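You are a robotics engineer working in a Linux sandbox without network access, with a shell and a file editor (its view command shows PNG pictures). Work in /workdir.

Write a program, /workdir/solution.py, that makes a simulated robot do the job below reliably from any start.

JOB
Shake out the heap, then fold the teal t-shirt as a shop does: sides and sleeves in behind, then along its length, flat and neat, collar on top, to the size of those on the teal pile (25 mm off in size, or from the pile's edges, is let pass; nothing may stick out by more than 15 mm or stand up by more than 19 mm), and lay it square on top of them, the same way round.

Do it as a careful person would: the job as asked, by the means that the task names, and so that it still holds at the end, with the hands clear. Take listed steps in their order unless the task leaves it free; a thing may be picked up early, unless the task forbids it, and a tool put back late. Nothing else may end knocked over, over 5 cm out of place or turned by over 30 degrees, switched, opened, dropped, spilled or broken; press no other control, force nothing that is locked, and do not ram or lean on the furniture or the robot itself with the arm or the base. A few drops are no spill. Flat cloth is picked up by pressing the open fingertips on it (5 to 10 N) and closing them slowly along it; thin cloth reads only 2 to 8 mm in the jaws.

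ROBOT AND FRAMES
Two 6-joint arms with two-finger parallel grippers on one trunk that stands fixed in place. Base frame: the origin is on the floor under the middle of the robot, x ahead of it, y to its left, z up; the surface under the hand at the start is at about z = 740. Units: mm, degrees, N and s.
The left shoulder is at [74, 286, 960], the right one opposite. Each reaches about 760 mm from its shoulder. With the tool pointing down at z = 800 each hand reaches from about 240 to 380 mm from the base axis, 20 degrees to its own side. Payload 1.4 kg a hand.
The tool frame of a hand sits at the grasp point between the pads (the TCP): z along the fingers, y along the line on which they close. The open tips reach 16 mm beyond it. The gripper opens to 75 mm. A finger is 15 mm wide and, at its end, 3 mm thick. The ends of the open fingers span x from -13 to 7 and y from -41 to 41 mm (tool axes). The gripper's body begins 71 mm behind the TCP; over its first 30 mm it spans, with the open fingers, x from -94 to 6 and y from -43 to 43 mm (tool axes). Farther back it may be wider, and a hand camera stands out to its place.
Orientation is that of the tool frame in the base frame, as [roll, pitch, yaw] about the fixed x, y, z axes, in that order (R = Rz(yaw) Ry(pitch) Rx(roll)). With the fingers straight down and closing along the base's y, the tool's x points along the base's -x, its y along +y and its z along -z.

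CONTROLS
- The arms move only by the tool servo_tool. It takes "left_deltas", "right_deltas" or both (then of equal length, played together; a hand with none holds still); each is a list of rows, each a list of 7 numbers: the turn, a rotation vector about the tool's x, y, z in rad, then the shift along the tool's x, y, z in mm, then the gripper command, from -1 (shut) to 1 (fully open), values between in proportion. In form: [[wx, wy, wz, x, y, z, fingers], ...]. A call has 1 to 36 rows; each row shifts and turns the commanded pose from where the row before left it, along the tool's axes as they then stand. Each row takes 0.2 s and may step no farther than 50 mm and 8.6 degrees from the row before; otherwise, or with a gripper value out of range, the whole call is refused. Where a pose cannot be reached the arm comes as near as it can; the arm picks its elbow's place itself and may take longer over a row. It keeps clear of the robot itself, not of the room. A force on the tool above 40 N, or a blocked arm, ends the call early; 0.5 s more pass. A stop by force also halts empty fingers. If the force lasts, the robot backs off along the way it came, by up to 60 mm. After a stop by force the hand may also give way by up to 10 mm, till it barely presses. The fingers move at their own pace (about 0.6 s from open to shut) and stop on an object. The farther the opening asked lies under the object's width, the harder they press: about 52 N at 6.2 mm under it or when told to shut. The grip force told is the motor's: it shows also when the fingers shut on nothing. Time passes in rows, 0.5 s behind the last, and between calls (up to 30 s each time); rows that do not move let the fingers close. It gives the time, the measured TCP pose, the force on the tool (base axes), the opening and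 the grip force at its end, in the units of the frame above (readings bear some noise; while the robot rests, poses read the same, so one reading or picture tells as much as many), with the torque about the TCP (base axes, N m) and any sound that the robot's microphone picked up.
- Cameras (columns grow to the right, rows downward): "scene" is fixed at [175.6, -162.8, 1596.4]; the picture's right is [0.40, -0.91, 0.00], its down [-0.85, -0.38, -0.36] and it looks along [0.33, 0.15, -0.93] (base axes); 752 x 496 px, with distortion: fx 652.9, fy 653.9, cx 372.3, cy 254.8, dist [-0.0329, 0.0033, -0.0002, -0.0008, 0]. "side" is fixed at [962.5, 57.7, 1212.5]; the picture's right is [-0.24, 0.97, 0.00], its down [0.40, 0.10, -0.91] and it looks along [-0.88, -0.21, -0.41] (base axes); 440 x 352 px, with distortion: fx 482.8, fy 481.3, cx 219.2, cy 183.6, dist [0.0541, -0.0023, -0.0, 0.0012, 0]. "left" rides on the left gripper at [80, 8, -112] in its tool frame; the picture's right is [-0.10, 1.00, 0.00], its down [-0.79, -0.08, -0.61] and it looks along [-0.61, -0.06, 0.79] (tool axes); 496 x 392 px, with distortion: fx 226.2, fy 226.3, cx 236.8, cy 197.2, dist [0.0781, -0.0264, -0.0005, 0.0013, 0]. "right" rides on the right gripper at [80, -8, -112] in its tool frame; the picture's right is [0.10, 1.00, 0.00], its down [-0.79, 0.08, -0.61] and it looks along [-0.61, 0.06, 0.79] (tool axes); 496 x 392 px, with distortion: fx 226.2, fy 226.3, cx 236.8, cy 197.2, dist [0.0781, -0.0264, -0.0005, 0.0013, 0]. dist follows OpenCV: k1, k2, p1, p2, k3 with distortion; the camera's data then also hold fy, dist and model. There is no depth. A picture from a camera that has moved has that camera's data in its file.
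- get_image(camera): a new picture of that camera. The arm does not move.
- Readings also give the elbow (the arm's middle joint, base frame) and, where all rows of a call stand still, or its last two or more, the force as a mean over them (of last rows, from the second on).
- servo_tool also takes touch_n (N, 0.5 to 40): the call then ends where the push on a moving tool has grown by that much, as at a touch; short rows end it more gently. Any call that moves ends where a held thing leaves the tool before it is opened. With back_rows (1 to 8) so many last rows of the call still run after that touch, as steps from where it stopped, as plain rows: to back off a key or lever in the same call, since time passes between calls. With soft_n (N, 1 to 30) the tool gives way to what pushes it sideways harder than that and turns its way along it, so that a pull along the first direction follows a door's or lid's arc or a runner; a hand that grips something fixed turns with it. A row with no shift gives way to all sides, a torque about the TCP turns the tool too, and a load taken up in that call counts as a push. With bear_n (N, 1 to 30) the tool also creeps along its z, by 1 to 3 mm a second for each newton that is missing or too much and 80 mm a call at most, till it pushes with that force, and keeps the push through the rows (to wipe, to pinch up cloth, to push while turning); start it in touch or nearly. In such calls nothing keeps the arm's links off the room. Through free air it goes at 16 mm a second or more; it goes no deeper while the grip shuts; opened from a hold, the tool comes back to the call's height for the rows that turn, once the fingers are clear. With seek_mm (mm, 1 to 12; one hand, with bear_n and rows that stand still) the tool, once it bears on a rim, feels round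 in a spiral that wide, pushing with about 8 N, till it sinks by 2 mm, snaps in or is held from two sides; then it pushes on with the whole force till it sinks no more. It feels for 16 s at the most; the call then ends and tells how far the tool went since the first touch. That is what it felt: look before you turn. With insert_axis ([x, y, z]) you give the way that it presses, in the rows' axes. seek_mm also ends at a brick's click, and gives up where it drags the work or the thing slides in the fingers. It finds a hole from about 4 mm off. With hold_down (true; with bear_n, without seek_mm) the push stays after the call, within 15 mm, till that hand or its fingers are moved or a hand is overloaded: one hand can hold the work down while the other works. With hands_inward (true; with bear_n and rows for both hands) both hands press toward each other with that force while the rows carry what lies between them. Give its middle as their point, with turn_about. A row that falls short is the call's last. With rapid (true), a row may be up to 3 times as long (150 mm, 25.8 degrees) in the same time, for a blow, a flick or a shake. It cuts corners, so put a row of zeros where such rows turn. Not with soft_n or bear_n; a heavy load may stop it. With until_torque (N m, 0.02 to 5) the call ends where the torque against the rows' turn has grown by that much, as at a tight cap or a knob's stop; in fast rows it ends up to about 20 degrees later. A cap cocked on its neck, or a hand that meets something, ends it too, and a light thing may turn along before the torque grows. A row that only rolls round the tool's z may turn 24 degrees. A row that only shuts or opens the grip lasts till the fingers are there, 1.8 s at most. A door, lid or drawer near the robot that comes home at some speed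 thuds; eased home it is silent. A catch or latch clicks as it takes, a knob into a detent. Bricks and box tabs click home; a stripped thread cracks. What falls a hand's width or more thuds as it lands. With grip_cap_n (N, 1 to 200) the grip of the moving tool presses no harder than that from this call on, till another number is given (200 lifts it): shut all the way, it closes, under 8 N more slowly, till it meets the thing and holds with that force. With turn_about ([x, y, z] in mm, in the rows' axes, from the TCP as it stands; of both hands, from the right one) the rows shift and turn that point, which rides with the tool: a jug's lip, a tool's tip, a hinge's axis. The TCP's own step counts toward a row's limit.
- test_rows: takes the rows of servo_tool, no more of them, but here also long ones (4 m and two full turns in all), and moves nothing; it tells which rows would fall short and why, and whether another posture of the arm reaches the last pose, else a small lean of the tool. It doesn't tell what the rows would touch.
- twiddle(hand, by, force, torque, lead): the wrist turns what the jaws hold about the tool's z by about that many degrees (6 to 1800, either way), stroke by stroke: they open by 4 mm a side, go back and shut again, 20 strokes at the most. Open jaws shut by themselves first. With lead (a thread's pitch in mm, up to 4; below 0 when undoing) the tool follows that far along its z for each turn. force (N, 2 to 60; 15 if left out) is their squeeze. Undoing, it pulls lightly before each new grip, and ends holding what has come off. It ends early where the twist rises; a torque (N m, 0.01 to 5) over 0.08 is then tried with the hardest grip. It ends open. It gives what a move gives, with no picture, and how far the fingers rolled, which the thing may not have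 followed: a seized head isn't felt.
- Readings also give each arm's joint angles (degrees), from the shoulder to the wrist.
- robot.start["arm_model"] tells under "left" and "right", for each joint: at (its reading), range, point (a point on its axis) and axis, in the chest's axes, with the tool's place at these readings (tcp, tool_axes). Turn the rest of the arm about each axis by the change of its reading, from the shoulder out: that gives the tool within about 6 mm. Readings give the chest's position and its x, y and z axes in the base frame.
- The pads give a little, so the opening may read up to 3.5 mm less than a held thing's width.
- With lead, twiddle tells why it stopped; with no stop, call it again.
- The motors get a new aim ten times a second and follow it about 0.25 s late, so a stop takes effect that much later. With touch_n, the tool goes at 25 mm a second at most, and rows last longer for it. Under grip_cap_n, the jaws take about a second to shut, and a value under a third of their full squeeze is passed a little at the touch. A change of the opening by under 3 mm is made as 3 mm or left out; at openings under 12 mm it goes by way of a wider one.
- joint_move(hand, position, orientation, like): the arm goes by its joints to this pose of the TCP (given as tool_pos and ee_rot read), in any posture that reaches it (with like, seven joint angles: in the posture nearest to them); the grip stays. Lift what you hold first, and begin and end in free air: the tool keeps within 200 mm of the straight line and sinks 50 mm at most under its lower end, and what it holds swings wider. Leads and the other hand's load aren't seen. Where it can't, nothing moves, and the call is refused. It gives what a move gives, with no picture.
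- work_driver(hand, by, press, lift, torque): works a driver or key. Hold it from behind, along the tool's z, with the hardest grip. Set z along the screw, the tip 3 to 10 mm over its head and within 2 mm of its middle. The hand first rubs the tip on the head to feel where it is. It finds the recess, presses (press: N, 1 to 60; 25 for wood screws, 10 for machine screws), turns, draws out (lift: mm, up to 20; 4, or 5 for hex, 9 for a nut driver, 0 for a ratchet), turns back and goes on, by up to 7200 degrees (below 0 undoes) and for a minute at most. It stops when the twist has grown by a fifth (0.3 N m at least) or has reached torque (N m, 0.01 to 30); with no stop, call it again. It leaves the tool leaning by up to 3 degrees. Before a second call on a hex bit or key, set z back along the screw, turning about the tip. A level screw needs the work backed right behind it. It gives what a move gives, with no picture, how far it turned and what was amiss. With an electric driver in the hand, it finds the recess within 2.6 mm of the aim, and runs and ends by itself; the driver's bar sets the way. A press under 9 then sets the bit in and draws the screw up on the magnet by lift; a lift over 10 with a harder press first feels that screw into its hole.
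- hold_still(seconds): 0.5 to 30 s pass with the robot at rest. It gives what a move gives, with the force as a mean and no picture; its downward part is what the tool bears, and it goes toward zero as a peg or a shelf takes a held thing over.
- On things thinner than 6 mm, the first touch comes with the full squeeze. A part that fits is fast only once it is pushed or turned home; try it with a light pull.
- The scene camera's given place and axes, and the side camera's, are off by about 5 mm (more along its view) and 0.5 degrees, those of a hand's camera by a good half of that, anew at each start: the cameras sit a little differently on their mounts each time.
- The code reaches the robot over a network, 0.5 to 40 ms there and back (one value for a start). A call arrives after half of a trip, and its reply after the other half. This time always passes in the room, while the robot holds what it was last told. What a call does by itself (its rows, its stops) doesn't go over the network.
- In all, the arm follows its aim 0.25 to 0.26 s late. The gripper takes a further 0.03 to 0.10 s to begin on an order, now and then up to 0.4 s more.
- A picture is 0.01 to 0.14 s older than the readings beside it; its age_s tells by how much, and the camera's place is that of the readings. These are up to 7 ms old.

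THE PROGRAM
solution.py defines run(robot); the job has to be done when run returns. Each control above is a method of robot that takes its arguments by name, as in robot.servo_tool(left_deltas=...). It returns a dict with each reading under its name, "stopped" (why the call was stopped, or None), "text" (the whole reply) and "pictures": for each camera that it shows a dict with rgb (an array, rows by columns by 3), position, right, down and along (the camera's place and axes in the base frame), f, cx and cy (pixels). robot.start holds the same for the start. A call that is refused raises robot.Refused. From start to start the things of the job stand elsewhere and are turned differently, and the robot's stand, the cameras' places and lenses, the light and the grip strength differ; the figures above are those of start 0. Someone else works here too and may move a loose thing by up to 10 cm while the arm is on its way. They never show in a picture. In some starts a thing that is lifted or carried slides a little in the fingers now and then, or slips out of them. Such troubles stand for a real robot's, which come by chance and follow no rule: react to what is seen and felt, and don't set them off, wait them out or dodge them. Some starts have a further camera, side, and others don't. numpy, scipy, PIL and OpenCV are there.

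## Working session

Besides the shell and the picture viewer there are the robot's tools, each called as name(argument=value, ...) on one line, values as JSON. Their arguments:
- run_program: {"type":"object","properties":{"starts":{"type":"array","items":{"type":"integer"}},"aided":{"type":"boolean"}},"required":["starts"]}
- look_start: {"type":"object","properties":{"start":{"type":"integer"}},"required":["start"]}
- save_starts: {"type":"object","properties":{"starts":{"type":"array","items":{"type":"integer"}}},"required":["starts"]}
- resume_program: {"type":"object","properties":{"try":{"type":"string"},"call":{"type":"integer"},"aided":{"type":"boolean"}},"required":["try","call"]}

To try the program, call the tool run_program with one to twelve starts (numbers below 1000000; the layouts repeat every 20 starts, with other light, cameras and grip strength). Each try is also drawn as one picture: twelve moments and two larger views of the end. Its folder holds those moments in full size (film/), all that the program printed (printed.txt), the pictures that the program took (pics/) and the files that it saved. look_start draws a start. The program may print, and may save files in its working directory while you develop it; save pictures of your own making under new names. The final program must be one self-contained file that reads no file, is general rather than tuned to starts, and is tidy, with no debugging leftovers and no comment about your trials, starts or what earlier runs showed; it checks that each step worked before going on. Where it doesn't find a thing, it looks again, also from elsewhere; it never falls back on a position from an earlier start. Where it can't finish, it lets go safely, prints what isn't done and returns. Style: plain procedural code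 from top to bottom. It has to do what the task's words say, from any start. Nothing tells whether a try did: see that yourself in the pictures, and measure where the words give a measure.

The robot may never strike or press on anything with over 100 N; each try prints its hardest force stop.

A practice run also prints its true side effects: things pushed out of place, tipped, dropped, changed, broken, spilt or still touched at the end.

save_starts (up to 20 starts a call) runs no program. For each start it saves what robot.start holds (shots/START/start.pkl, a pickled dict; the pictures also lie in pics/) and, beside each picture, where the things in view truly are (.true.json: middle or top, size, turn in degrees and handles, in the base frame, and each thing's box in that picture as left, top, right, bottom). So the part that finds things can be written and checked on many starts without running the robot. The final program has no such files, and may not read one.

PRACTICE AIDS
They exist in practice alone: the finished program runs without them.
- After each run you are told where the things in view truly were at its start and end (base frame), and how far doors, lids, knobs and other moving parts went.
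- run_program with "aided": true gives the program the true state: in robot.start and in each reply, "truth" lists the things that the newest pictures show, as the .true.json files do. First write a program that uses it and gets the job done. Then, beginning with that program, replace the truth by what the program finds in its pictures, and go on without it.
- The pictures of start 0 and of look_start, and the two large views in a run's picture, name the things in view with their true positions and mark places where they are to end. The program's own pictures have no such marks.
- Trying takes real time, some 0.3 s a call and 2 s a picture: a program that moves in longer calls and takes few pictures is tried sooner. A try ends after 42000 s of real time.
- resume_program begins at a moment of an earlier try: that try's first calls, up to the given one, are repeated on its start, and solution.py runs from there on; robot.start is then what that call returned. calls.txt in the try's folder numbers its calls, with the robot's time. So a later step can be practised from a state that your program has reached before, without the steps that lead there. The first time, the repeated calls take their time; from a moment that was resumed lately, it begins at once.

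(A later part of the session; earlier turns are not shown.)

```bash
cd /workdir && cat w/parts/d_shirt.py | sed -n 420,700p
```

```text
    def middle():
        return np.mean([tip_of(hand, read=True)[:2] for hand in HANDS], axis=0)

    def farthest(last, z, most):
        for y in np.arange(last, SHOULDER + 200, -5):
            if all(awkwardness(hand, tip(hand, hem, y, z), headings(TIPPED, hem)[hand], 1, *TIPPED[1:]) < most for hand in HANDS):
                break
        return y

    def draw(poses, y):
        go(TIPPED, (hem, y, -10))
        held = local(middle(), hem)
        go(UPRIGHT, *[(pose, y, -9, 2.5 * step) for step, pose in enumerate(poses)])   # leaning wrists give way inward
        ease_off(HANDS)
        picture = take_picture("scene")
        devrun.keep([picture])
        seen = follow(in_picture(picture, "cloth", MAP_XY, TABLE_Z + 10), outline, moved(np.r_[middle(), -90], -held))
        return np.r_[seen[:2], bearing(seen[:2] - middle()) - bearing(-held)]

    field, shirt = cloth_on_table(look(), TABLE_Z + 9)
    chest, hem = find_strip(field)
    outline = traced(shirt, hem, lambda x, y: y > -200)
    lane = np.ptp(side_edges(field, chest, -590)) / 2 - 25
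    lanes, leads = {hand: -SIDE[hand] * lane for hand in HANDS}, dict.fromkeys(HANDS, 0)
    ends = {hand: SHOULDER - edge_at(field, chest, (x - 8, SHOULDER), (x + 8, SHOULDER)) for hand, x in lanes.items()}
    print("lane", lane, ends, chest, hem)
    pinch({hand: tip(hand, chest, ends[hand] + 11 + 2 * SIDE[hand], 0)[:2] for hand in HANDS}, headings(UPRIGHT, chest),
          0.2, 3, UPRIGHT[1], (1.75, 1.5, 1), 5 * unit(chest[2] + 90))
    lanes = {hand: local(tip_of(hand, read=True)[:2], chest)[0] for hand in HANDS}
    y = farthest(-320, -10, 5)
    go(UPRIGHT, (chest, SHOULDER + 35, 30), (chest, SHOULDER + 75, 58))
    go(TIPPED, (chest, SHOULDER + 140, 62), (hem, y, 62))
    pivot = (-40, -100)
    spare = placed(pivot, hem)[0] - pivot[1] + (SHOULDER + y) / 2 - max(near_edge(0) - 55, 155)
    drawn = moved(hem, (0, spare / unit(hem[2])[1]))
    hem = draw([pivoted(drawn, pivot, turn) for turn in np.linspace(hem[2], -92, 7)], y)
    print("stroke", lanes, y, drawn, hem)
    y = -40
    go(TIPPED, (hem, local(middle(), hem)[1] + 10, 54), (hem, -170, 70), (hem, -110, 85), (hem, y, 108))
    for gain in (1.5, 2):   # the crease moves half as far as the hands
        distance, slant = find_print([take_picture("scene")], hem) or (ABOVE_CREASE + (y + 30 - PAST_HEM) / 2, 0)
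        print("overlap", y, distance, np.degrees(slant))
        leads = {hand: leads[hand] + SIDE[hand] * np.clip(0.55 * slant * lane, -12, 12) for hand in HANDS}
        y = farthest(y + 30 + max(0, gain * (ABOVE_CREASE - distance)), 27, 10) - 30
        go(TIPPED, (hem, y, 120))
    print("overlap", y, leads)
    go(TIPPED, (hem, y + 20, 70, -4), (hem, y + 30, 27, -4))
    print("overlap", find_print([take_picture("scene")], hem))
    let_go(HANDS)
    retire(HANDS)


def find_packet(pictures):
    """The folded shirt's pose, in the middle of its crease and with x towards the collar; its width there; its outline."""
    field, shirt = cloth_on_table(pictures, TABLE_Z + 12)
    pose = centred(field, boxed(shirt, range(50, 131)), (-60, -280))
    pose = moved(pose, (0, edge_at(field, pose, (100, 0), (-100, 0))))
    packet = pose - (0, 0, 90)
    sides = np.array([side_edges(field, pose, y, 12) for y in range(-30, -300, -20)])
    distance, _ = find_print(pictures, moved(packet, (250, 0)) - (0, 0, 90)) or (0, 0)
    print("packet", packet, distance, _, sides.T.round().astype(int).tolist())
    if (np.ptp(sides, axis=0).max() > 28 or np.ptp(sides) > PILE_SIZE[1] + LEEWAY + 3
            or np.median(np.ptp(sides, axis=1)) < PILE_SIZE[1] - LEEWAY or abs(distance + 4 - ABOVE_CREASE) > LEEWAY):
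        raise Trouble("the shirt is not folded neatly to the size of the pile")
    return packet, np.ptp(sides[0]), traced(shirt, packet, lambda x, y: x > 30)


def scoop(packet, width):
    """Slips a finger of each hand under the folded shirt, from the sides and near the crease, and grips it there.

    Gives where each hand holds it, in its own frame, and at what height that hand felt the table."""
    spots = {hand: placed((35, SIDE[hand] * (width / 2 + 12)), packet) for hand in HANDS}
    hover(spots, {hand: packet[2] - 60 * SIDE[hand] for hand in HANDS}, 0.2, 0.5, 63, 90, 40)
    shift(dict.fromkeys(HANDS, (0, 0, -37)), rows=3)
    grips = {hand: np.array([35, SIDE[hand] * width / 2, TABLE_Z - 16 + (measured(hand) - aim[hand][0])[2]]) for hand in HANDS}
    steer(grips, packet, [(0, 12, 17), (2, -16, 17)], pace=10)
    for hand in HANDS:   # a finger that has jammed on the table is raised a little
        grips[hand][2] += 5 * (np.linalg.norm(measured(hand) - aim[hand][0]) > 20)
    steer(grips, packet, [(2, -16, 17), (5, -44, 17)], pace=10)
    shift(dict.fromkeys(HANDS, (0, 0, 0)), grip=-1)
    holding.update(HANDS)
    for hand in HANDS:
        grips[hand][:2] = local(tip_of(hand, read=True)[:2], packet) + (-6, 14 * SIDE[hand])
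    print("grips", grips)
    return grips


def steer(grips, pose, steps, pace=25, heading=60, lean=63):
    """Moves the hands to their grips on a folded shirt at this pose, and by steps ahead, outward and up from there."""
    paths = {hand: [grip + np.multiply(step, (1, SIDE[hand], 1)) for step in steps] for hand, grip in grips.items()}
    carry({hand: [at_height(placed(point[:2], pose), point[2]) for point in path] for hand, path in paths.items()},
          {hand: pose[2] - heading * SIDE[hand] for hand in grips}, pace, 0.5, lean=lean)
    devrun.snap(("side", "scene"))


def release(grips, pose, height, heading=60, lean=63):
    """Draws the lower fingers out from under the folded shirt, each while the other hand keeps it in place."""
    def draw_out(hand):
        holding.discard(hand)
        shift({hand: (0, 0, 0)}, grip=-0.2)
        steer({hand: grips[hand]}, pose, [(-8, 55, height + 8), (8, 68, height + 60)], 25, heading, lean)

    draw_out("right")
    shift({"right": (0, 0, 0)}, grip=-1)
    steer({"right": grips["right"]}, pose, [(5, -15, height + 55), (5, -15, height - 2)], 30, heading, min(lean, 45))
    draw_out("left")
    steer({"right": grips["right"]}, pose, [(5, -15, height + 60)], 30, heading, min(lean, 45))
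    steer(grips, np.array([380, pose[1], 0]), [(0, 90, 280)], 60, heading, 30)
    retire(HANDS)


def push_away():
    """Slides the folded shirt to the back of the table, so that the board fits in before it."""
    packet, width, _ = find_packet(look())
    if abs(packet[1]) > 55 or abs(packet[2]) > 7:
        centre = placed((120, 0), packet)
        lever = np.clip(125 ** 2 * np.radians(packet[2]) * centre[1] / (centre[1] ** 2 + 100), -100, 60)
        slide("left" if centre[1] > 0 else "right", (160 + lever, 0), np.linspace(packet, (packet[0], 0, 0), 3), 0, 1)
        packet, width, _ = find_packet(look())
    goal = moved(packet, (min(636, near_edge(0) + TABLE_SIZE[0] - 345) - packet[0], 0))
    if goal[0] - packet[0] > 35:
        grips = scoop(packet, width)
        steer(grips, packet, [(0, 0, 6)], 12)
        steer(grips, goal, [(0, 0, 6)])
        release(grips, goal, 0)


def fetch_board(packet):
    """Pushes the board round the folded shirt's corner till it lies before the crease."""
    def in_line(pose):
        return pose[1] > packet[1] - 450 and placed(rectangle(*BOARD_SIZE), pose)[2, 0] < packet[0] - 5

    goal = moved(packet * (1, 1, 0), (-BOARD_SIZE[0] / 2 - 22, -3))
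    move_board(moved(goal, (-25, -300)), in_line)
    move_board(goal)


def draw_onto_pile(packet, width):
    """Draws the folded shirt onto the pile, crease first, and so high that it hangs smooth and drags nothing along."""
    end = moved(world["pile"], (-PILE_SIZE[0] / 2 - 4, -7))   # the hands lag, and the left one tugs as it leaves
    grips = scoop(packet, width)
    steer(grips, packet, [(0, 0, 40), (-25, 2, 100)], 20)
    world["on pile"] = True
    steer(grips, end, [(302, 2, 195), (222, 2, 245)])
    steer(grips, end, [(152, 2, 245)], 25, 65, 55)
    steer(grips, end, [(85, 2, 172), (35, 2, 112)], 25, 70, 30)
    steer(grips, end, [(12, 2, 90), (0, 2, 62)], 20, 70, 30)
    release(grips, end, 52, 70, 30)


def stack():
    """Brings the board before the folded shirt, and the shirt onto the pile."""
    pictures = look()
    find_board(pictures)
    packet, width, outline = find_packet(pictures)
    fetch_board(packet)
    pictures = look()
    find_board(pictures)
    draw_onto_pile(follow(cloth_on_table(pictures, TABLE_Z + 12)[0], outline, packet), width)


def pat_flat():
    """Pats the shirt's side folds down on the pile with open fingers, which spread a little to keep its top smooth."""
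    def spot(hand, x, y):
        return placed((x, y * SIDE[hand]), world["pile"])

    stations = (-128, -90, -20, 50, 90)
    hover({hand: spot(hand, stations[0], 112) for hand in HANDS},
          {hand: world["pile"][2] - UPRIGHT[0] * SIDE[hand] for hand in HANDS}, 1, 1, UPRIGHT[1], height=112)
    for x in stations:
        devrun.judge()
        carry({hand: [at_height(spot(hand, x, y), PILE_Z + z) for y, z in ((112, 65), (118, -1), (121, -1), (121, 65))]
               for hand in HANDS}, pace=40, lean=UPRIGHT[1])
    retire(HANDS)


def check_pile():
    """Checks that all cloth lies within the pile's edges, with the print on top and the right way round."""
    pictures = look()
    cloth = local(MAP_XY[largest_patch(chart(pictures, "cloth", PILE_Z + 10))], world["pile"])
    beyond = np.r_[cloth.max(0), -cloth.min(0)] - np.tile(PILE_SIZE, 2) / 2
    distance, _ = find_print(pictures, moved(world["pile"], (64, 0)) - (0, 0, 90), PILE_Z) or (0, 0)
    print("pile", beyond, distance, _)
    devrun.judge()
    if beyond.max() > LEEWAY or abs(distance - ABOVE_CREASE) > LEEWAY:
        raise Trouble("the shirt does not lie square on the pile")


def put_board_back():
    """Slides the board to where it stood; if the pile has slipped on it, the two share the difference."""
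    move_board(moved(world["home"], -local(world["pile"][:2], world["board"]) / 2))
    devrun.judge()


# ---------------------------------------------------------------- the job

def clear_hands():
    """Takes empty hands out of the way, then lowers what is held onto the table and lets go of it."""
    def withdraw(hands):
        for step in (let_go, retire, set_anew):
            for hand in hands:
                with suppress(Trouble, robot.Refused):
                    step([hand])

    withdraw([hand for hand in HANDS if hand not in holding])
    with suppress(Trouble, robot.Refused):
        if any(tip_of(hand)[2] > TABLE_Z + 140 for hand in holding):
            carry({hand: [(470, -50 + 160 * SIDE[hand] * (len(holding) - 1), TABLE_Z + 110)] for hand in holding},
                  dict.fromkeys(holding, 0), 60, 0.1, rolled=(0, 0))
    withdraw(sorted(holding))


def attempt(*steps):
    """Takes the steps in turn; tells whether all of them worked."""
    for step in steps:
        try:
            adrift.update(HANDS)   # many small steps add up to a few mm
            step()
            devrun.mark(step.__name__)
        except (Trouble, robot.Refused) as trouble:
            print(f"{step.__name__}: {trouble}")
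            clear_hands()
            return False
    return True


def insist(step, times=2):
    return any(attempt(step) for _ in range(times))


def wake(machine):
    """Takes the robot over and brings its hands to where they rest."""
    global robot
    robot = machine
    readings.update(robot.start)
    for hand in HANDS:
        aim[hand] = [measured(hand), None, -1.0]
        adopt_measured(hand)
    with suppress(Trouble, robot.Refused):
        go_to_rest(HANDS, {hand: joints_for(hand, at_height(aim[hand][0], max(aim[hand][0][2], 1000)), aim[hand][1])
                           for hand in HANDS})


def fold_and_stack():
    """One go at the whole job, from the shirt as it lies; tells whether it is seen to be done."""
    if not (attempt(make_room, take_heap, take_shoulders, take_one_side)
            and attempt(fold_first_side, fold_second_side, swing_round, fold_length)
            and insist(push_away) and insist(stack)):
        return False
    attempt(pat_flat)
    return insist(check_pile)


def run(robot):
    wake(robot)
    if not insist(find_bearings, 3):
        print("Not done: the shirt is untouched, as the table and the pile were not found.")
        return
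    world["home"], world["bed"] = world["board"], choose_bed()
    if not any(fold_and_stack() for _ in range(6)):
        print("Not done: the shirt does not lie neatly folded on the pile.")
    if not insist(put_board_back):
        print("Not done: the pile is not back in its place.")
```

```bash
cd /workdir && cat w/parts/c_hands.py
```

```text
from b_see import *
# ---------------------------------------------------------------- working with the fingertips

FINGER = 14.0   # from the grasp point to where cloth is held, along the fingers
SLANT = 0.55   # how far off square the board can be pushed
# The hand's camera, body and wrist: where they are on the tool, how far the robot's beam keeps them off, and their girth.
BULKY_PARTS = (((80, 0, -112), (201, 490, 892), 30), ((-44, 0, -100), (252, 540, 1060), 55), ((-44, 0, -166), (0, 0, 0), 55))
SWIVELS, TILTS = np.meshgrid(np.arange(-90, 91, 5.0), np.arange(-51, 124, 3.0), indexing="ij")


def tip_of(hand, read=False):
    """Where the fingertips are told to be, or where they are read to be, corrected."""
    axes = Rotation.from_euler("xyz", readings[hand + "_ee_rot"], degrees=True).as_matrix()
    position, axes = true_pose(hand, joints_for(hand, *((measured(hand), axes) if read else aim[hand][:2])))
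    return position + FINGER * axes[:, 2]


def stance(hand):
    """Heading and tilt of the tool, as it is told to be."""
    axes = true_pose(hand, joints_for(hand, *aim[hand][:2]))[1]
    heading = wrap(bearing(axes[:, :2] @ unit(90 + rolls[hand] * SIDE[hand])) - 90)
    return heading, np.degrees(np.arctan2(axes[:2, 2] @ unit(heading), -axes[2, 2]))


def clear_of_shelf(place, girth):
    """Furniture may stand a hand's width beyond the table's left end."""
    return local(place, world["table"])[..., 1] < TABLE_SIZE[1] / 2 + 60 - girth


def options(hand, tip, heading, firmness=1.0, lean=0, roll=0, finger=FINGER):
    """Joint angles and awkwardness of every stance that puts the fingertips here; inf where none does."""
    axes = tool_axes(heading + SWIVELS, TILTS, -roll * SIDE[hand])
    joints = true_joints(hand, tip - finger * axes[..., 2], axes)
    room = np.minimum(joints - JOINT_LOW, JOINT_HIGH - joints)
    clear = room.min(-1) > 0
    for corner, gap in (((100, 0, -112), 22), ((-94, 0, -71), 18), ((0, 50, -75), -8), ((0, -50, -75), -8)):
        place = at_height(tip, max(tip[2], TABLE_Z + 6)) + axes @ np.subtract(corner, (0, 0, finger))
        clear &= place[..., 2] > gap + np.where(inside(place[..., :2], world["pile"], PILE_SIZE, -12), PILE_Z, TABLE_Z)
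    tool, axes = pose_for(hand, joints)
    clear &= reach(hand, (tool - axes @ (44.4, 0, 166.2))[..., :2]) > 80   # the wrist keeps off the turntable's axis
    elbow = shoulder(hand)[:2] + np.moveaxis((20 + 324 * unit(joints[..., 1])[1]) * unit(joints[..., 0]), 0, -1)
    clear &= clear_of_shelf(elbow, 50)
    for part, keep_out, girth in BULKY_PARTS:
        place = tool + axes @ part
        clear &= (np.abs(place) > keep_out).any(-1) & clear_of_shelf(place[..., :2], girth)
        clear &= np.linalg.norm(place - shoulder(hand), axis=-1) > 76 + girth
    cost = firmness * (SWIVELS / 20) ** 2 + ((TILTS - lean) / (12 if lean else 50)) ** 2
    cost += (np.maximum(0, 10 - room) ** 2).sum(-1) / 60
    return joints, np.where(clear, cost, np.inf)


def awkwardness(hand, tip, heading=0.0, firmness=1.0, lean=0, roll=0):
    return options(hand, tip, heading, firmness, lean, roll)[1].min()


def postures(hand, tips, turns, firmness, start=None):
    """The smoothest and least awkward joint angles along a path of the fingertips; a turn is heading, lean and roll."""
    def change(swivel, tilt):
        return ((SWIVELS - swivel) / 5) ** 2 + ((TILTS - tilt) / 6) ** 2

    totals, choices = [], []
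    total = np.zeros(SWIVELS.shape) if start is None else change(start[0] - turns[0][0], start[1])
    steps = -np.add.outer(np.arange(-3, 4) ** 2, (np.arange(-6, 7) / 2) ** 2)
    for tip, (heading, lean, roll) in zip(tips, turns):
        joints, cost = options(hand, tip, heading, firmness, lean, roll)
        total = ndimage.grey_erosion(total, structure=steps, mode="nearest") + cost
        if not np.isfinite(total.min()):
            raise Trouble(f"the {hand} hand cannot reach {np.round(tip)}")
        totals.append(total)
        choices.append(joints)
    path, onward = [], 0
    for total, joints in zip(totals[::-1], choices[::-1]):
        best = np.unravel_index((total + onward).argmin(), total.shape)
        onward = change(SWIVELS[best], TILTS[best])
        path.append(joints[best])
    return path[::-1]


def carry(paths, headings=None, pace=45, firmness=1.0, lean=0, rolled=()):
    """Moves the fingertips together along lines of points, turning evenly to the given headings and rolls."""
    rolled = rolls | dict(zip(HANDS, rolled))
    corners = {hand: np.array([tip_of(hand), *path], float) for hand, path in paths.items()}
    legs = np.max([np.linalg.norm(np.diff(points, axis=0), axis=1) for points in corners.values()], axis=0)
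    turn = max(abs(heading - stance(hand)[0]) for hand, heading in headings.items()) if headings else 0
    counts = np.ceil(np.maximum(legs / pace, turn / 8 * legs / (legs.sum() + 1e-6))).clip(1).astype(int)
    routes = {}
    for hand, points in corners.items():
        tips = np.vstack([np.linspace(a, b, count + 1)[1:] for a, b, count in zip(points, points[1:], counts)])
        heading, tilt = stance(hand)
        turns = np.linspace((heading, tilt if lean else 0, rolls[hand]),
                            (headings[hand] if headings else heading, lean, rolled[hand]), len(tips) + 1)
        routes[hand] = postures(hand, tips, turns[1:], firmness, (heading, tilt))
    rolls.update(rolled)
    sweep(routes, 140)


def shift(moves, grip=None, rows=1):
    """Small moves of the hands that leave their turn as it is."""
    play({hand: [(aim[hand][0] + np.array(move) * k / rows, aim[hand][1]) for k in range(1, rows + 1)]
          for hand, move in moves.items()}, grip)


def ease_off(hands):
    """Takes the push off hands that press on the table, so that they do not spring aside when they rise."""
    shift({hand: measured(hand) - aim[hand][0] for hand in hands}, rows=2)


def retire(hands):
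    """Takes empty hands up and back to where they rest."""
    go_to_rest(hands, {hand: joints_for(hand, *aim[hand][:2]) - (0, 25 * (aim[hand][0][2] < 1000), 0, 0, 0, 0) for hand in hands})


def peek(hand, spot, offsets=(-90, 90)):
    """Pictures of the table before and behind a spot, by the camera of an empty hand."""
    pictures = []
    for offset in offsets:
        joints, cost = options(hand, at_height(np.add(spot, (offset, 0)), TABLE_Z), 0, 3, finger=320)
        sweep({hand: [joints[np.unravel_index(cost.argmin(), cost.shape)]]}, grip=-1, rest=1)
        pictures.append(take_picture(hand))
    return pictures


def hover(spots, headings, grip, firmness, lean=0, roll=0, height=18):
    """Brings open hands from above to just over their spots."""
    routes = {}
    for hand, spot in spots.items():
        tips = [at_height(spot, TABLE_Z + height + above) for above in (112, 52, 0)]
        routes[hand] = postures(hand, tips, [(headings[hand], lean, roll)] * 3, firmness)
        rolls[hand] = roll
    sweep({hand: route[:2] for hand, route in routes.items()}, grip=grip)
    sweep({hand: route[2:] for hand, route in routes.items()}, pace=30)


def give(hand, spot):
    """How far the soft arm gives way, outward and upward, for each newton that it presses on the table."""
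    return at_height(0.55 * unit(bearing(spot - shoulder(hand)[:2])), 1) * reach(hand, spot) ** 2 / 100000


def press(spots, level, force=8):
    """Lowers the fingertips onto their spots till they bear on a top at this level with about this force."""
    unloaded, paths = {}, {}
    for hand, spot in spots.items():
        unloaded[hand] = readings[hand + "_contact_force"][2]
        touch = aim[hand][0] + at_height(0.7 * (spot - tip_of(hand, read=True)[:2]).clip(-10, 10), level - 4 - tip_of(hand)[2])
        paths[hand] = [(place, aim[hand][1]) for place in ((aim[hand][0] + touch) / 2, touch,
                                                           *(touch - np.outer((0.3, 0.65), force * give(hand, spot))))]
    play(paths)
    excess = {hand: np.clip(readings[hand + "_contact_force"][2] - unloaded[hand] - force, -4, 6) for hand in spots}
    if max(map(abs, excess.values())) > 2:
        shift({hand: excess[hand] * give(hand, spot) for hand, spot in spots.items()})


def pinch(spots, headings, opening=0.4, firmness=1.0, lean=0, least=(1.0, 1.0, 1.0), deeper=(0, 0), level=TABLE_Z):
    """Presses the open fingertips on the cloth and shuts them across the heading.

    Each try has to leave at least so many mm in the jaws; the next one is wider, and deeper in the cloth."""
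    hover(spots, headings, opening, firmness, lean, height=18 if level == TABLE_Z else level - TABLE_Z + 45)
    for enough in least:
        try:
            press(spots, level)
        except Trouble:   # a hard first touch has stopped the hands
            press(spots, level)
        shift(dict.fromkeys(spots, (0, 0, 0)), grip=-1)
        holding.update(hand for hand in spots if readings[hand + "_grip_width"] > enough)
        spots = {hand: spot + deeper for hand, spot in spots.items() if hand not in holding}
        if not spots:
            return
        opening += 0.1
        shift(dict.fromkeys(spots, (0, 0, 0)), grip=opening)
        shift({hand: (0, 0, level + 35 - tip_of(hand)[2]) for hand in spots}, rows=3)
        shift({hand: at_height(spot - tip_of(hand)[:2], 0) for hand, spot in spots.items()})
    raise Trouble("the fingers did not pick up the cloth")


def let_go(hands):
    """Opens the hands and draws them up."""
    holding.difference_update(hands)
    shift({hand: (0, 0, 0) for hand in hands}, grip=0.1)
    carry({hand: [at_height(tip_of(hand), max(tip_of(hand)[2] + 30, TABLE_Z + 200))] for hand in hands}, pace=40, firmness=0.3)


def gap():
    return np.linalg.norm(tip_of("left", read=True) - tip_of("right", read=True))


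def pull_taut():
    """Moves the hands apart till the cloth between them holds them back; gives its length."""
    across = tip_of("left") - tip_of("right")
    across /= np.linalg.norm(across)
    while gap() < 860:
        strain = np.linalg.norm(tip_of("left") - tip_of("right")) - gap()
        if strain > 30:
            return gap()
        carry({hand: [tip_of(hand) + (50 - strain) / 2 * SIDE[hand] * across] for hand in HANDS}, firmness=0.3)
    raise Trouble("the hands do not hold the same cloth")


def shake(hands, stroke, times=2):
    carry({hand: [tip_of(hand) + np.array(stroke) * out for out in (1, 1, 0, 0) * times] for hand in hands},
          pace=140, firmness=0.3)


def slide(hand, spot, poses, heading, opening):
    """Slides cloth through poses under the fingertips; the spot and the heading are in its own frame."""
    hover({hand: placed(spot, poses[0])}, {hand: poses[0][2] + heading}, opening, 3, height=35)
    carry({hand: [at_height(placed(spot, poses[0]), TABLE_Z - 7)]}, pace=15, firmness=3)
    spot = local(tip_of(hand, read=True)[:2], poses[0])
    carry({hand: [at_height(placed(spot, pose), TABLE_Z - 7) for pose in poses[1:]]}, {hand: poses[-1][2] + heading}, 32, 3)
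    shift({hand: at_height(placed(spot, poses[-1]) - tip_of(hand, read=True)[:2], 0)})
    ease_off([hand])
    carry({hand: [tip_of(hand) + z * UP for z in (50, 180)]})
    retire([hand])


def moved(pose, step):
    """A pose shifted along its own axes."""
    return np.array([*placed(step, pose), pose[2]])


def pivoted(pose, pivot, turn):
    """A pose swung about one of its own points till it has this turn."""
    return moved(np.array([*placed(pivot, pose), turn]), np.negative(pivot))


def push_lines(board, goal):
    """Where a fingertip may start, meet the board's long edge and end, to push it to the goal and turn it on the way."""
    ahead, aside = local(goal[:2], board)
    if abs(aside) < 20 < abs(ahead):   # lengthwise it can only be moved in a zigzag
        ahead, aside = ahead / 2, np.copysign(ahead / 2 / SLANT, -200 - board[1])
    side, turn = np.sign(aside), np.clip(np.radians(goal[2] - board[2]) / abs(aside), -0.0022, 0.0022)
    way = np.array([np.clip(ahead / abs(aside) + side * turn * BOARD_SIZE[1] / 2, -SLANT, SLANT), side])
    contact = -way * (BOARD_SIZE[1] / 2 + 3) + (BOARD_SIZE[1] / 2 * turn * aside / np.expm1(abs(aside) / 215), 0)
    overhang = max(0, (-side * local(placed(PILE_SIDES, world["pile"]), board)[:, 1]).max() - BOARD_SIZE[1] / 2)
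    for nearer in range(0, 201, 20):
        yield side, *placed(contact - (nearer, 0) + np.outer([-16 - overhang, 0, min(abs(aside) + 16, 260 - nearer)], way), board)


def skim(hand, start, end, heading, lean):
    """Moves the fingertips along a line just over the table: lower they would jam on it, higher ride over the board."""
    length, way, pile = np.linalg.norm(end - start), unit(bearing(end - start)), world["pile"]
    z, height, unloaded = TABLE_Z - 3, np.inf, readings[hand + "_contact_force"][2]
    for gone in np.unique(np.minimum((0, 8, 18, 32, 55, 85, 120, 160, 205, 255, length), length)):
        world["pile"] = pile + at_height(way * max(gone - 16, 0), 0)
        carry({hand: [at_height(start + way * gone, z)]}, {hand: heading}, 15, 5, lean)
        before, height = height, tip_of(hand, read=True)[2]
        print("skim", gone, height, z, np.array(stance(hand)))
        if height > min(max(before + 4, TABLE_Z + 8.5), TABLE_Z + 22):
            raise Trouble("the fingertips have got onto the board")
        pressed = (readings[hand + "_contact_force"][2] - unloaded - 2) * give(hand, tip_of(hand)[:2])[2]
        z += np.clip(TABLE_Z + 4 - height, -6, 3) + np.clip(pressed, 0, 5)


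def push_board(board, goal):
    """One push with shut fingers; where it can, the hand leans away from the pile."""
    for side, start, contact, end in push_lines(board, goal):
        hand = "left" if start[1] + end[1] > -150 else "right"
        back = 8 * unit(bearing(start - end))
        points = (*np.linspace(start + back / 2, contact, 6), end)
        for heading, lean, roll, most in ((board[2] + 90 * side, 20, -90 * side * SIDE[hand], 3), (board[2], 0, 0, 8)):
            if all(awkwardness(hand, at_height(point, TABLE_Z - 3), heading, 5, lean, roll) < most for point in points):
                hover({hand: start}, {hand: heading}, -1, 5, lean, roll)
                with suppress(Trouble):   # the next push makes up for one that ends early
                    skim(hand, start, end, heading, lean)
                shift({hand: measured(hand) - aim[hand][0] + at_height(back, 8)}, rows=2)
                carry({hand: [at_height(tip_of(hand)[:2] - back, TABLE_Z + 190)]}, firmness=3, lean=lean)
                retire([hand])
                return
    raise Trouble("the board's edge is out of reach")


def move_board(goal, good=lambda pose: False):
    """Pushes the board towards a goal till it is seen in a good place."""
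    for _ in range(12):
        if good(world["board"]) or np.abs(local(goal[:2], world["board"])).max() <= 20:
            return
        print('board', world["board"], 'goal', goal)
        push_board(world["board"], goal)
        find_board(look())
    raise Trouble("the board would not slide to its place")
```

```bash
cd /workdir && cat w/parts/a_motion.py; cat w/head.txt; cat w/build.py
```

```text
import re
from contextlib import suppress

import cv2
import numpy as np
from scipy import ndimage
from scipy.optimize import least_squares
from scipy.spatial.transform import Rotation

TABLE_Z = 740.0
HANDS = ("left", "right")
SIDE = {"left": 1.0, "right": -1.0}
UP = np.array([0.0, 0.0, 1.0])

# Joint ranges that are used (turntable, shoulder, elbow, wrist pitch, wrist yaw, roll).
JOINT_LOW = np.array([-100, -80, 27, -84, -80, -115.0])
JOINT_HIGH = np.array([100, 112, 160, 85, 80, 115.0])
REST = {"left": (-8, -10, 85, 75, 0, 0), "right": (0, -10, 85, 75, 0, 0)}

robot = None
aim = {}        # hand -> [position, rotation, grip], as last commanded
readings = {}   # the newest readings
rolls = dict.fromkeys(HANDS, 0.0)   # how far each hand is rolled about its fingers, camera inward
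holding = set()   # the hands that hold cloth
adrift = set()   # the hands whose commanded pose is only roughly known
# How things truly stand against their readings. For a hand: the six joints' offsets (degrees) and the
# arm's shift (mm); then, for every camera, its turn (degrees) and shift (mm) on its mount.
errors = {"left": np.zeros(15), "right": np.zeros(15), "scene": np.zeros(6)}


class Trouble(Exception):
    """A step did not work; the hands let go and the job is looked at anew."""


# ---------------------------------------------------------------- arm geometry

def unit(degrees):
    return np.array([np.cos(np.radians(degrees)), np.sin(np.radians(degrees))])


def bearing(v):
    return np.degrees(np.arctan2(v[1], v[0]))


def wrap(degrees):
    return (degrees + 180) % 360 - 180


def at_height(xy, z):
    return np.array([xy[0], xy[1], z], float)


def shoulder(hand):
    return np.array([60.0, 300.0 * SIDE[hand], 960.0])


def reach(hand, spot):
    return np.linalg.norm(spot - shoulder(hand)[:2], axis=-1)


def tool_axes(heading, tilt, roll=0):
    """Fingers down, swung up by tilt towards heading; but for a roll, the jaws close level and across it."""
    h, t = np.broadcast_arrays(np.radians(heading), np.radians(tilt))
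    z = np.stack([np.sin(t) * np.cos(h), np.sin(t) * np.sin(h), -np.cos(t)], -1)
    y = np.stack([-np.sin(h), np.cos(h), np.zeros(h.shape)], -1)
    return np.stack([np.cross(y, z), y, z], -1) @ Rotation.from_euler("z", roll, degrees=True).as_matrix()


def joints_for(hand, position, axes):
    """Joint angles for one pose, or for a stack of poses."""
    x, z = axes[..., 0], axes[..., 2]
    wrist = position - 166.2 * z - 44.4 * x - shoulder(hand)
    turn = np.arctan2(wrist[..., 1], wrist[..., 0])
    out = np.stack([np.cos(turn), np.sin(turn), np.zeros(turn.shape)], -1)
    yaw = np.arcsin(np.clip((z * np.cross(UP, out)).sum(-1), -1, 1))
    pitch = (np.arctan2((z * out).sum(-1), z[..., 2]) + np.pi / 2) % (2 * np.pi) - np.pi / 2
    r = np.hypot(wrist[..., 0], wrist[..., 1]) - 20 - 74 * np.sin(pitch)
    h = wrist[..., 2] - 74 * np.cos(pitch)
    bend = np.arccos(np.clip((r * r + h * h - 264 ** 2 - 252.3 ** 2) / (2 * 264 * 252.3), -1, 1))
    lift = np.arctan2(r, h) - np.arctan2(252.3 * np.sin(bend), 264 + 252.3 * np.cos(bend))
    elbow = bend + np.radians(13.76)
    x0 = np.cos(pitch)[..., None] * out - np.sin(pitch)[..., None] * UP
    roll = np.arctan2((x * np.cross(z, x0)).sum(-1), (x * x0).sum(-1))
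    return np.degrees(np.stack([turn, lift, elbow, pitch - lift - elbow, yaw, roll], -1))


def pose_for(hand, joints):
    """The pose for one set of joint angles, or for a stack of them."""
    turn, lift, elbow, wrist_pitch, yaw, roll = np.split(np.radians(joints), 6, -1)
    out = np.cos(turn) * (1, 0, 0) + np.sin(turn) * (0, 1, 0)
    pitch = lift + elbow + wrist_pitch
    upper, fore, last, x0 = (np.sin(a) * out + np.cos(a) * UP
                             for a in (lift, lift + elbow - np.radians(13.76), pitch, pitch + np.pi / 2))
    wrist = shoulder(hand) + 20 * out + 264 * upper + 252.3 * fore + 74 * last
    z = np.cos(yaw) * last + np.sin(yaw) * np.cross(UP, out)
    x = np.cos(roll) * x0 + np.sin(roll) * np.cross(z, x0)
    return wrist + 166.2 * z + 44.4 * x, np.stack([x, np.cross(z, x), z], -1)


def arm_shift(hand, error):
    """The arms are set up so that the joints' offsets do not move a hand that points down straight ahead."""
    ahead = np.array([0, 20, 108, 52, 0, 0.0])
    return error[6:9] + pose_for(hand, ahead)[0] - pose_for(hand, ahead + error[:6])[0]


def true_pose(hand, joints, error=None):
    error = errors[hand] if error is None else error
    position, axes = pose_for(hand, joints + error[:6])
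    return position + arm_shift(hand, error), axes


def true_joints(hand, position, axes):
    """The joint readings at which the tool truly has this pose."""
    return joints_for(hand, position - arm_shift(hand, errors[hand]), axes) - errors[hand][:6]


# ---------------------------------------------------------------- moving

def measured(hand):
    return np.array(readings[hand + "_tool_pos"], float)


def adopt_measured(hand, most=np.inf):
    """Takes the measured pose for the commanded one, which has strayed by so many mm at most."""
    stray = measured(hand) - aim[hand][0]
    aim[hand][0] = aim[hand][0] + stray * min(1, most / (np.linalg.norm(stray) + 1e-6))
    aim[hand][1] = Rotation.from_euler("xyz", readings[hand + "_ee_rot"], degrees=True).as_matrix()
    adrift.add(hand)


def play(poses, grip=None):
    """Runs the hands through their poses, one a row, and checks that they got there."""
    done = 0
    while done < len(next(iter(poses.values()))):
        deltas = {}
        for hand, path in poses.items():
            rows = []
            for position, axes in path[done:done + 36]:
                last_position, last_axes, last_grip = aim[hand]
                aim[hand] = [position, axes, last_grip if grip is None or hand in holding else grip]
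                rows.append([*Rotation.from_matrix(last_axes.T @ axes).as_rotvec(),
                             *(last_axes.T @ (position - last_position)), aim[hand][2]])
            deltas[hand + "_deltas"] = np.array(rows, float).tolist()
        steps = np.vstack(list(deltas.values()))
        rapid = bool(np.linalg.norm(steps[:, 3:6], axis=1).max() > 49
                     or np.linalg.norm(steps[:, :3], axis=1).max() > np.radians(8.4))
        reply = robot.servo_tool(rapid=rapid, **deltas)
        readings.update(reply)
        short = re.findall(r"(\w+) hand out of reach\D*(\d+).*?short by (\d+)", reply["text"])
        done += int(short[0][1]) if short else len(rows)   # a row that falls short is the call's last
        for hand, path in poses.items():
            aim[hand][:2] = path[done - 1]
        missed = max(np.linalg.norm(measured(hand) - aim[hand][0]) for hand in poses)
        for hand, _, distance in short:
            adopt_measured(hand, int(distance))
        if reply["stopped"] or missed > (40 if short else 100):
            for hand in poses:
                adopt_measured(hand)
            raise Trouble(reply["stopped"] or "an arm fell short of its aim")
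        for hand in sorted(holding):
            if readings[hand + "_grip_width"] < 0.5:
                holding.discard(hand)
                raise Trouble(f"the {hand} hand has lost the cloth")


def sweep(routes, pace=100, grip=None, rest=0):
    """Moves the hands together through lists of joint angles, at most pace mm a row."""
    current = {hand: joints_for(hand, *aim[hand][:2]) for hand in routes}
    poses = {hand: [] for hand in routes}
    for leg in zip(*routes.values()):
        goal = dict(zip(routes, np.array(leg, float)))
        count = 1
        for hand in routes:
            samples = [pose_for(hand, q) for q in np.linspace(current[hand], goal[hand], 7)]
            for (p0, r0), (p1, r1) in zip(samples, samples[1:]):
                turn = np.degrees(Rotation.from_matrix(r0.T @ r1).magnitude())
                count = max(count, int(np.ceil(6 * max(np.linalg.norm(p1 - p0) / pace, turn / 20))))
        for hand in routes:
            poses[hand] += [pose_for(hand, q) for q in np.linspace(current[hand], goal[hand], count + 1)[1:]]
        current = goal
    play({hand: path + path[-1:] * rest for hand, path in poses.items()}, grip)


def set_anew(hands):
    """Takes empty hands whose commanded pose has strayed to where they rest, on a way that the robot picks."""
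    for hand in sorted(adrift.intersection(hands)):
        position, axes = pose_for(hand, REST[hand])
        readings.update(robot.joint_move(hand=hand, position=position.tolist(),
                                         orientation=Rotation.from_matrix(axes).as_euler("xyz", degrees=True).tolist()))
        aim[hand][:2] = position, axes
        adrift.discard(hand)
        if readings["stopped"]:
            adopt_measured(hand)
            raise Trouble(readings["stopped"])


def go_to_rest(hands, via=None):
    """Takes empty hands to where they rest."""
    sweep({hand: [via[hand], REST[hand]] if via else [REST[hand]] for hand in hands})
    set_anew(hands)
"""Shakes out a heaped t-shirt, folds it as a shop does and lays it on the pile.

The cameras first find the table and the pile, and by them how the soft arms truly stand. The pile's board is slid
aside. The shirt is shaken and regripped till it hangs by its shoulders, laid on its face with one side folded in, and
the other side is turned over. The chest is rolled over the hem. The board is brought before the folded shirt, which
is drawn up onto the pile and patted flat, and then the board is slid back to where it stood.
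"""
"""build.py [out]: joins the parts into one file without the debugging lines"""
import re,sys,glob,ast
out=sys.argv[1] if len(sys.argv)>1 else '/workdir/solution.py'
T=[]
for f in sorted(glob.glob('/workdir/w/parts/?_*.py')):
    L=[l for l in open(f).read().split('\n') if not re.match(r'''from \w_\w+ import \*|\s*devrun\.|\s*print\(["']\w+["'],''',l)]
    T.append('\n'.join(L).strip('\n'))
s=open('/workdir/w/head.txt').read()+'\n\n\n'.join(T)+'\n'; open(out,'w').write(s); tree=ast.parse(s)
names=[n.id for n in ast.walk(tree) if isinstance(n,ast.Name) and isinstance(n.ctx,ast.Load)]
for n in ast.walk(tree):
    if isinstance(n,ast.FunctionDef):
        if n.name not in names and n.name!='run': print('unused def',n.name)
        ld={m.id for m in ast.walk(n) if isinstance(m,ast.Name) and isinstance(m.ctx,ast.Load)}
        for v in {m.id for m in ast.walk(n) if isinstance(m,ast.Name) and isinstance(m.ctx,ast.Store)}|{a.arg for a in n.args.args}:
            if v not in ld and v not in('_','robot'): print('unused',v,'in',n.name)
for n in tree.body:
    if isinstance(n,ast.Assign):
        for m in ast.walk(n.targets[0]):
            if isinstance(m,ast.Name) and m.id not in names: print('unused const',m.id)
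print(len(s.split('\n')),'lines; longest',max(map(len,s.split('\n'))))
```

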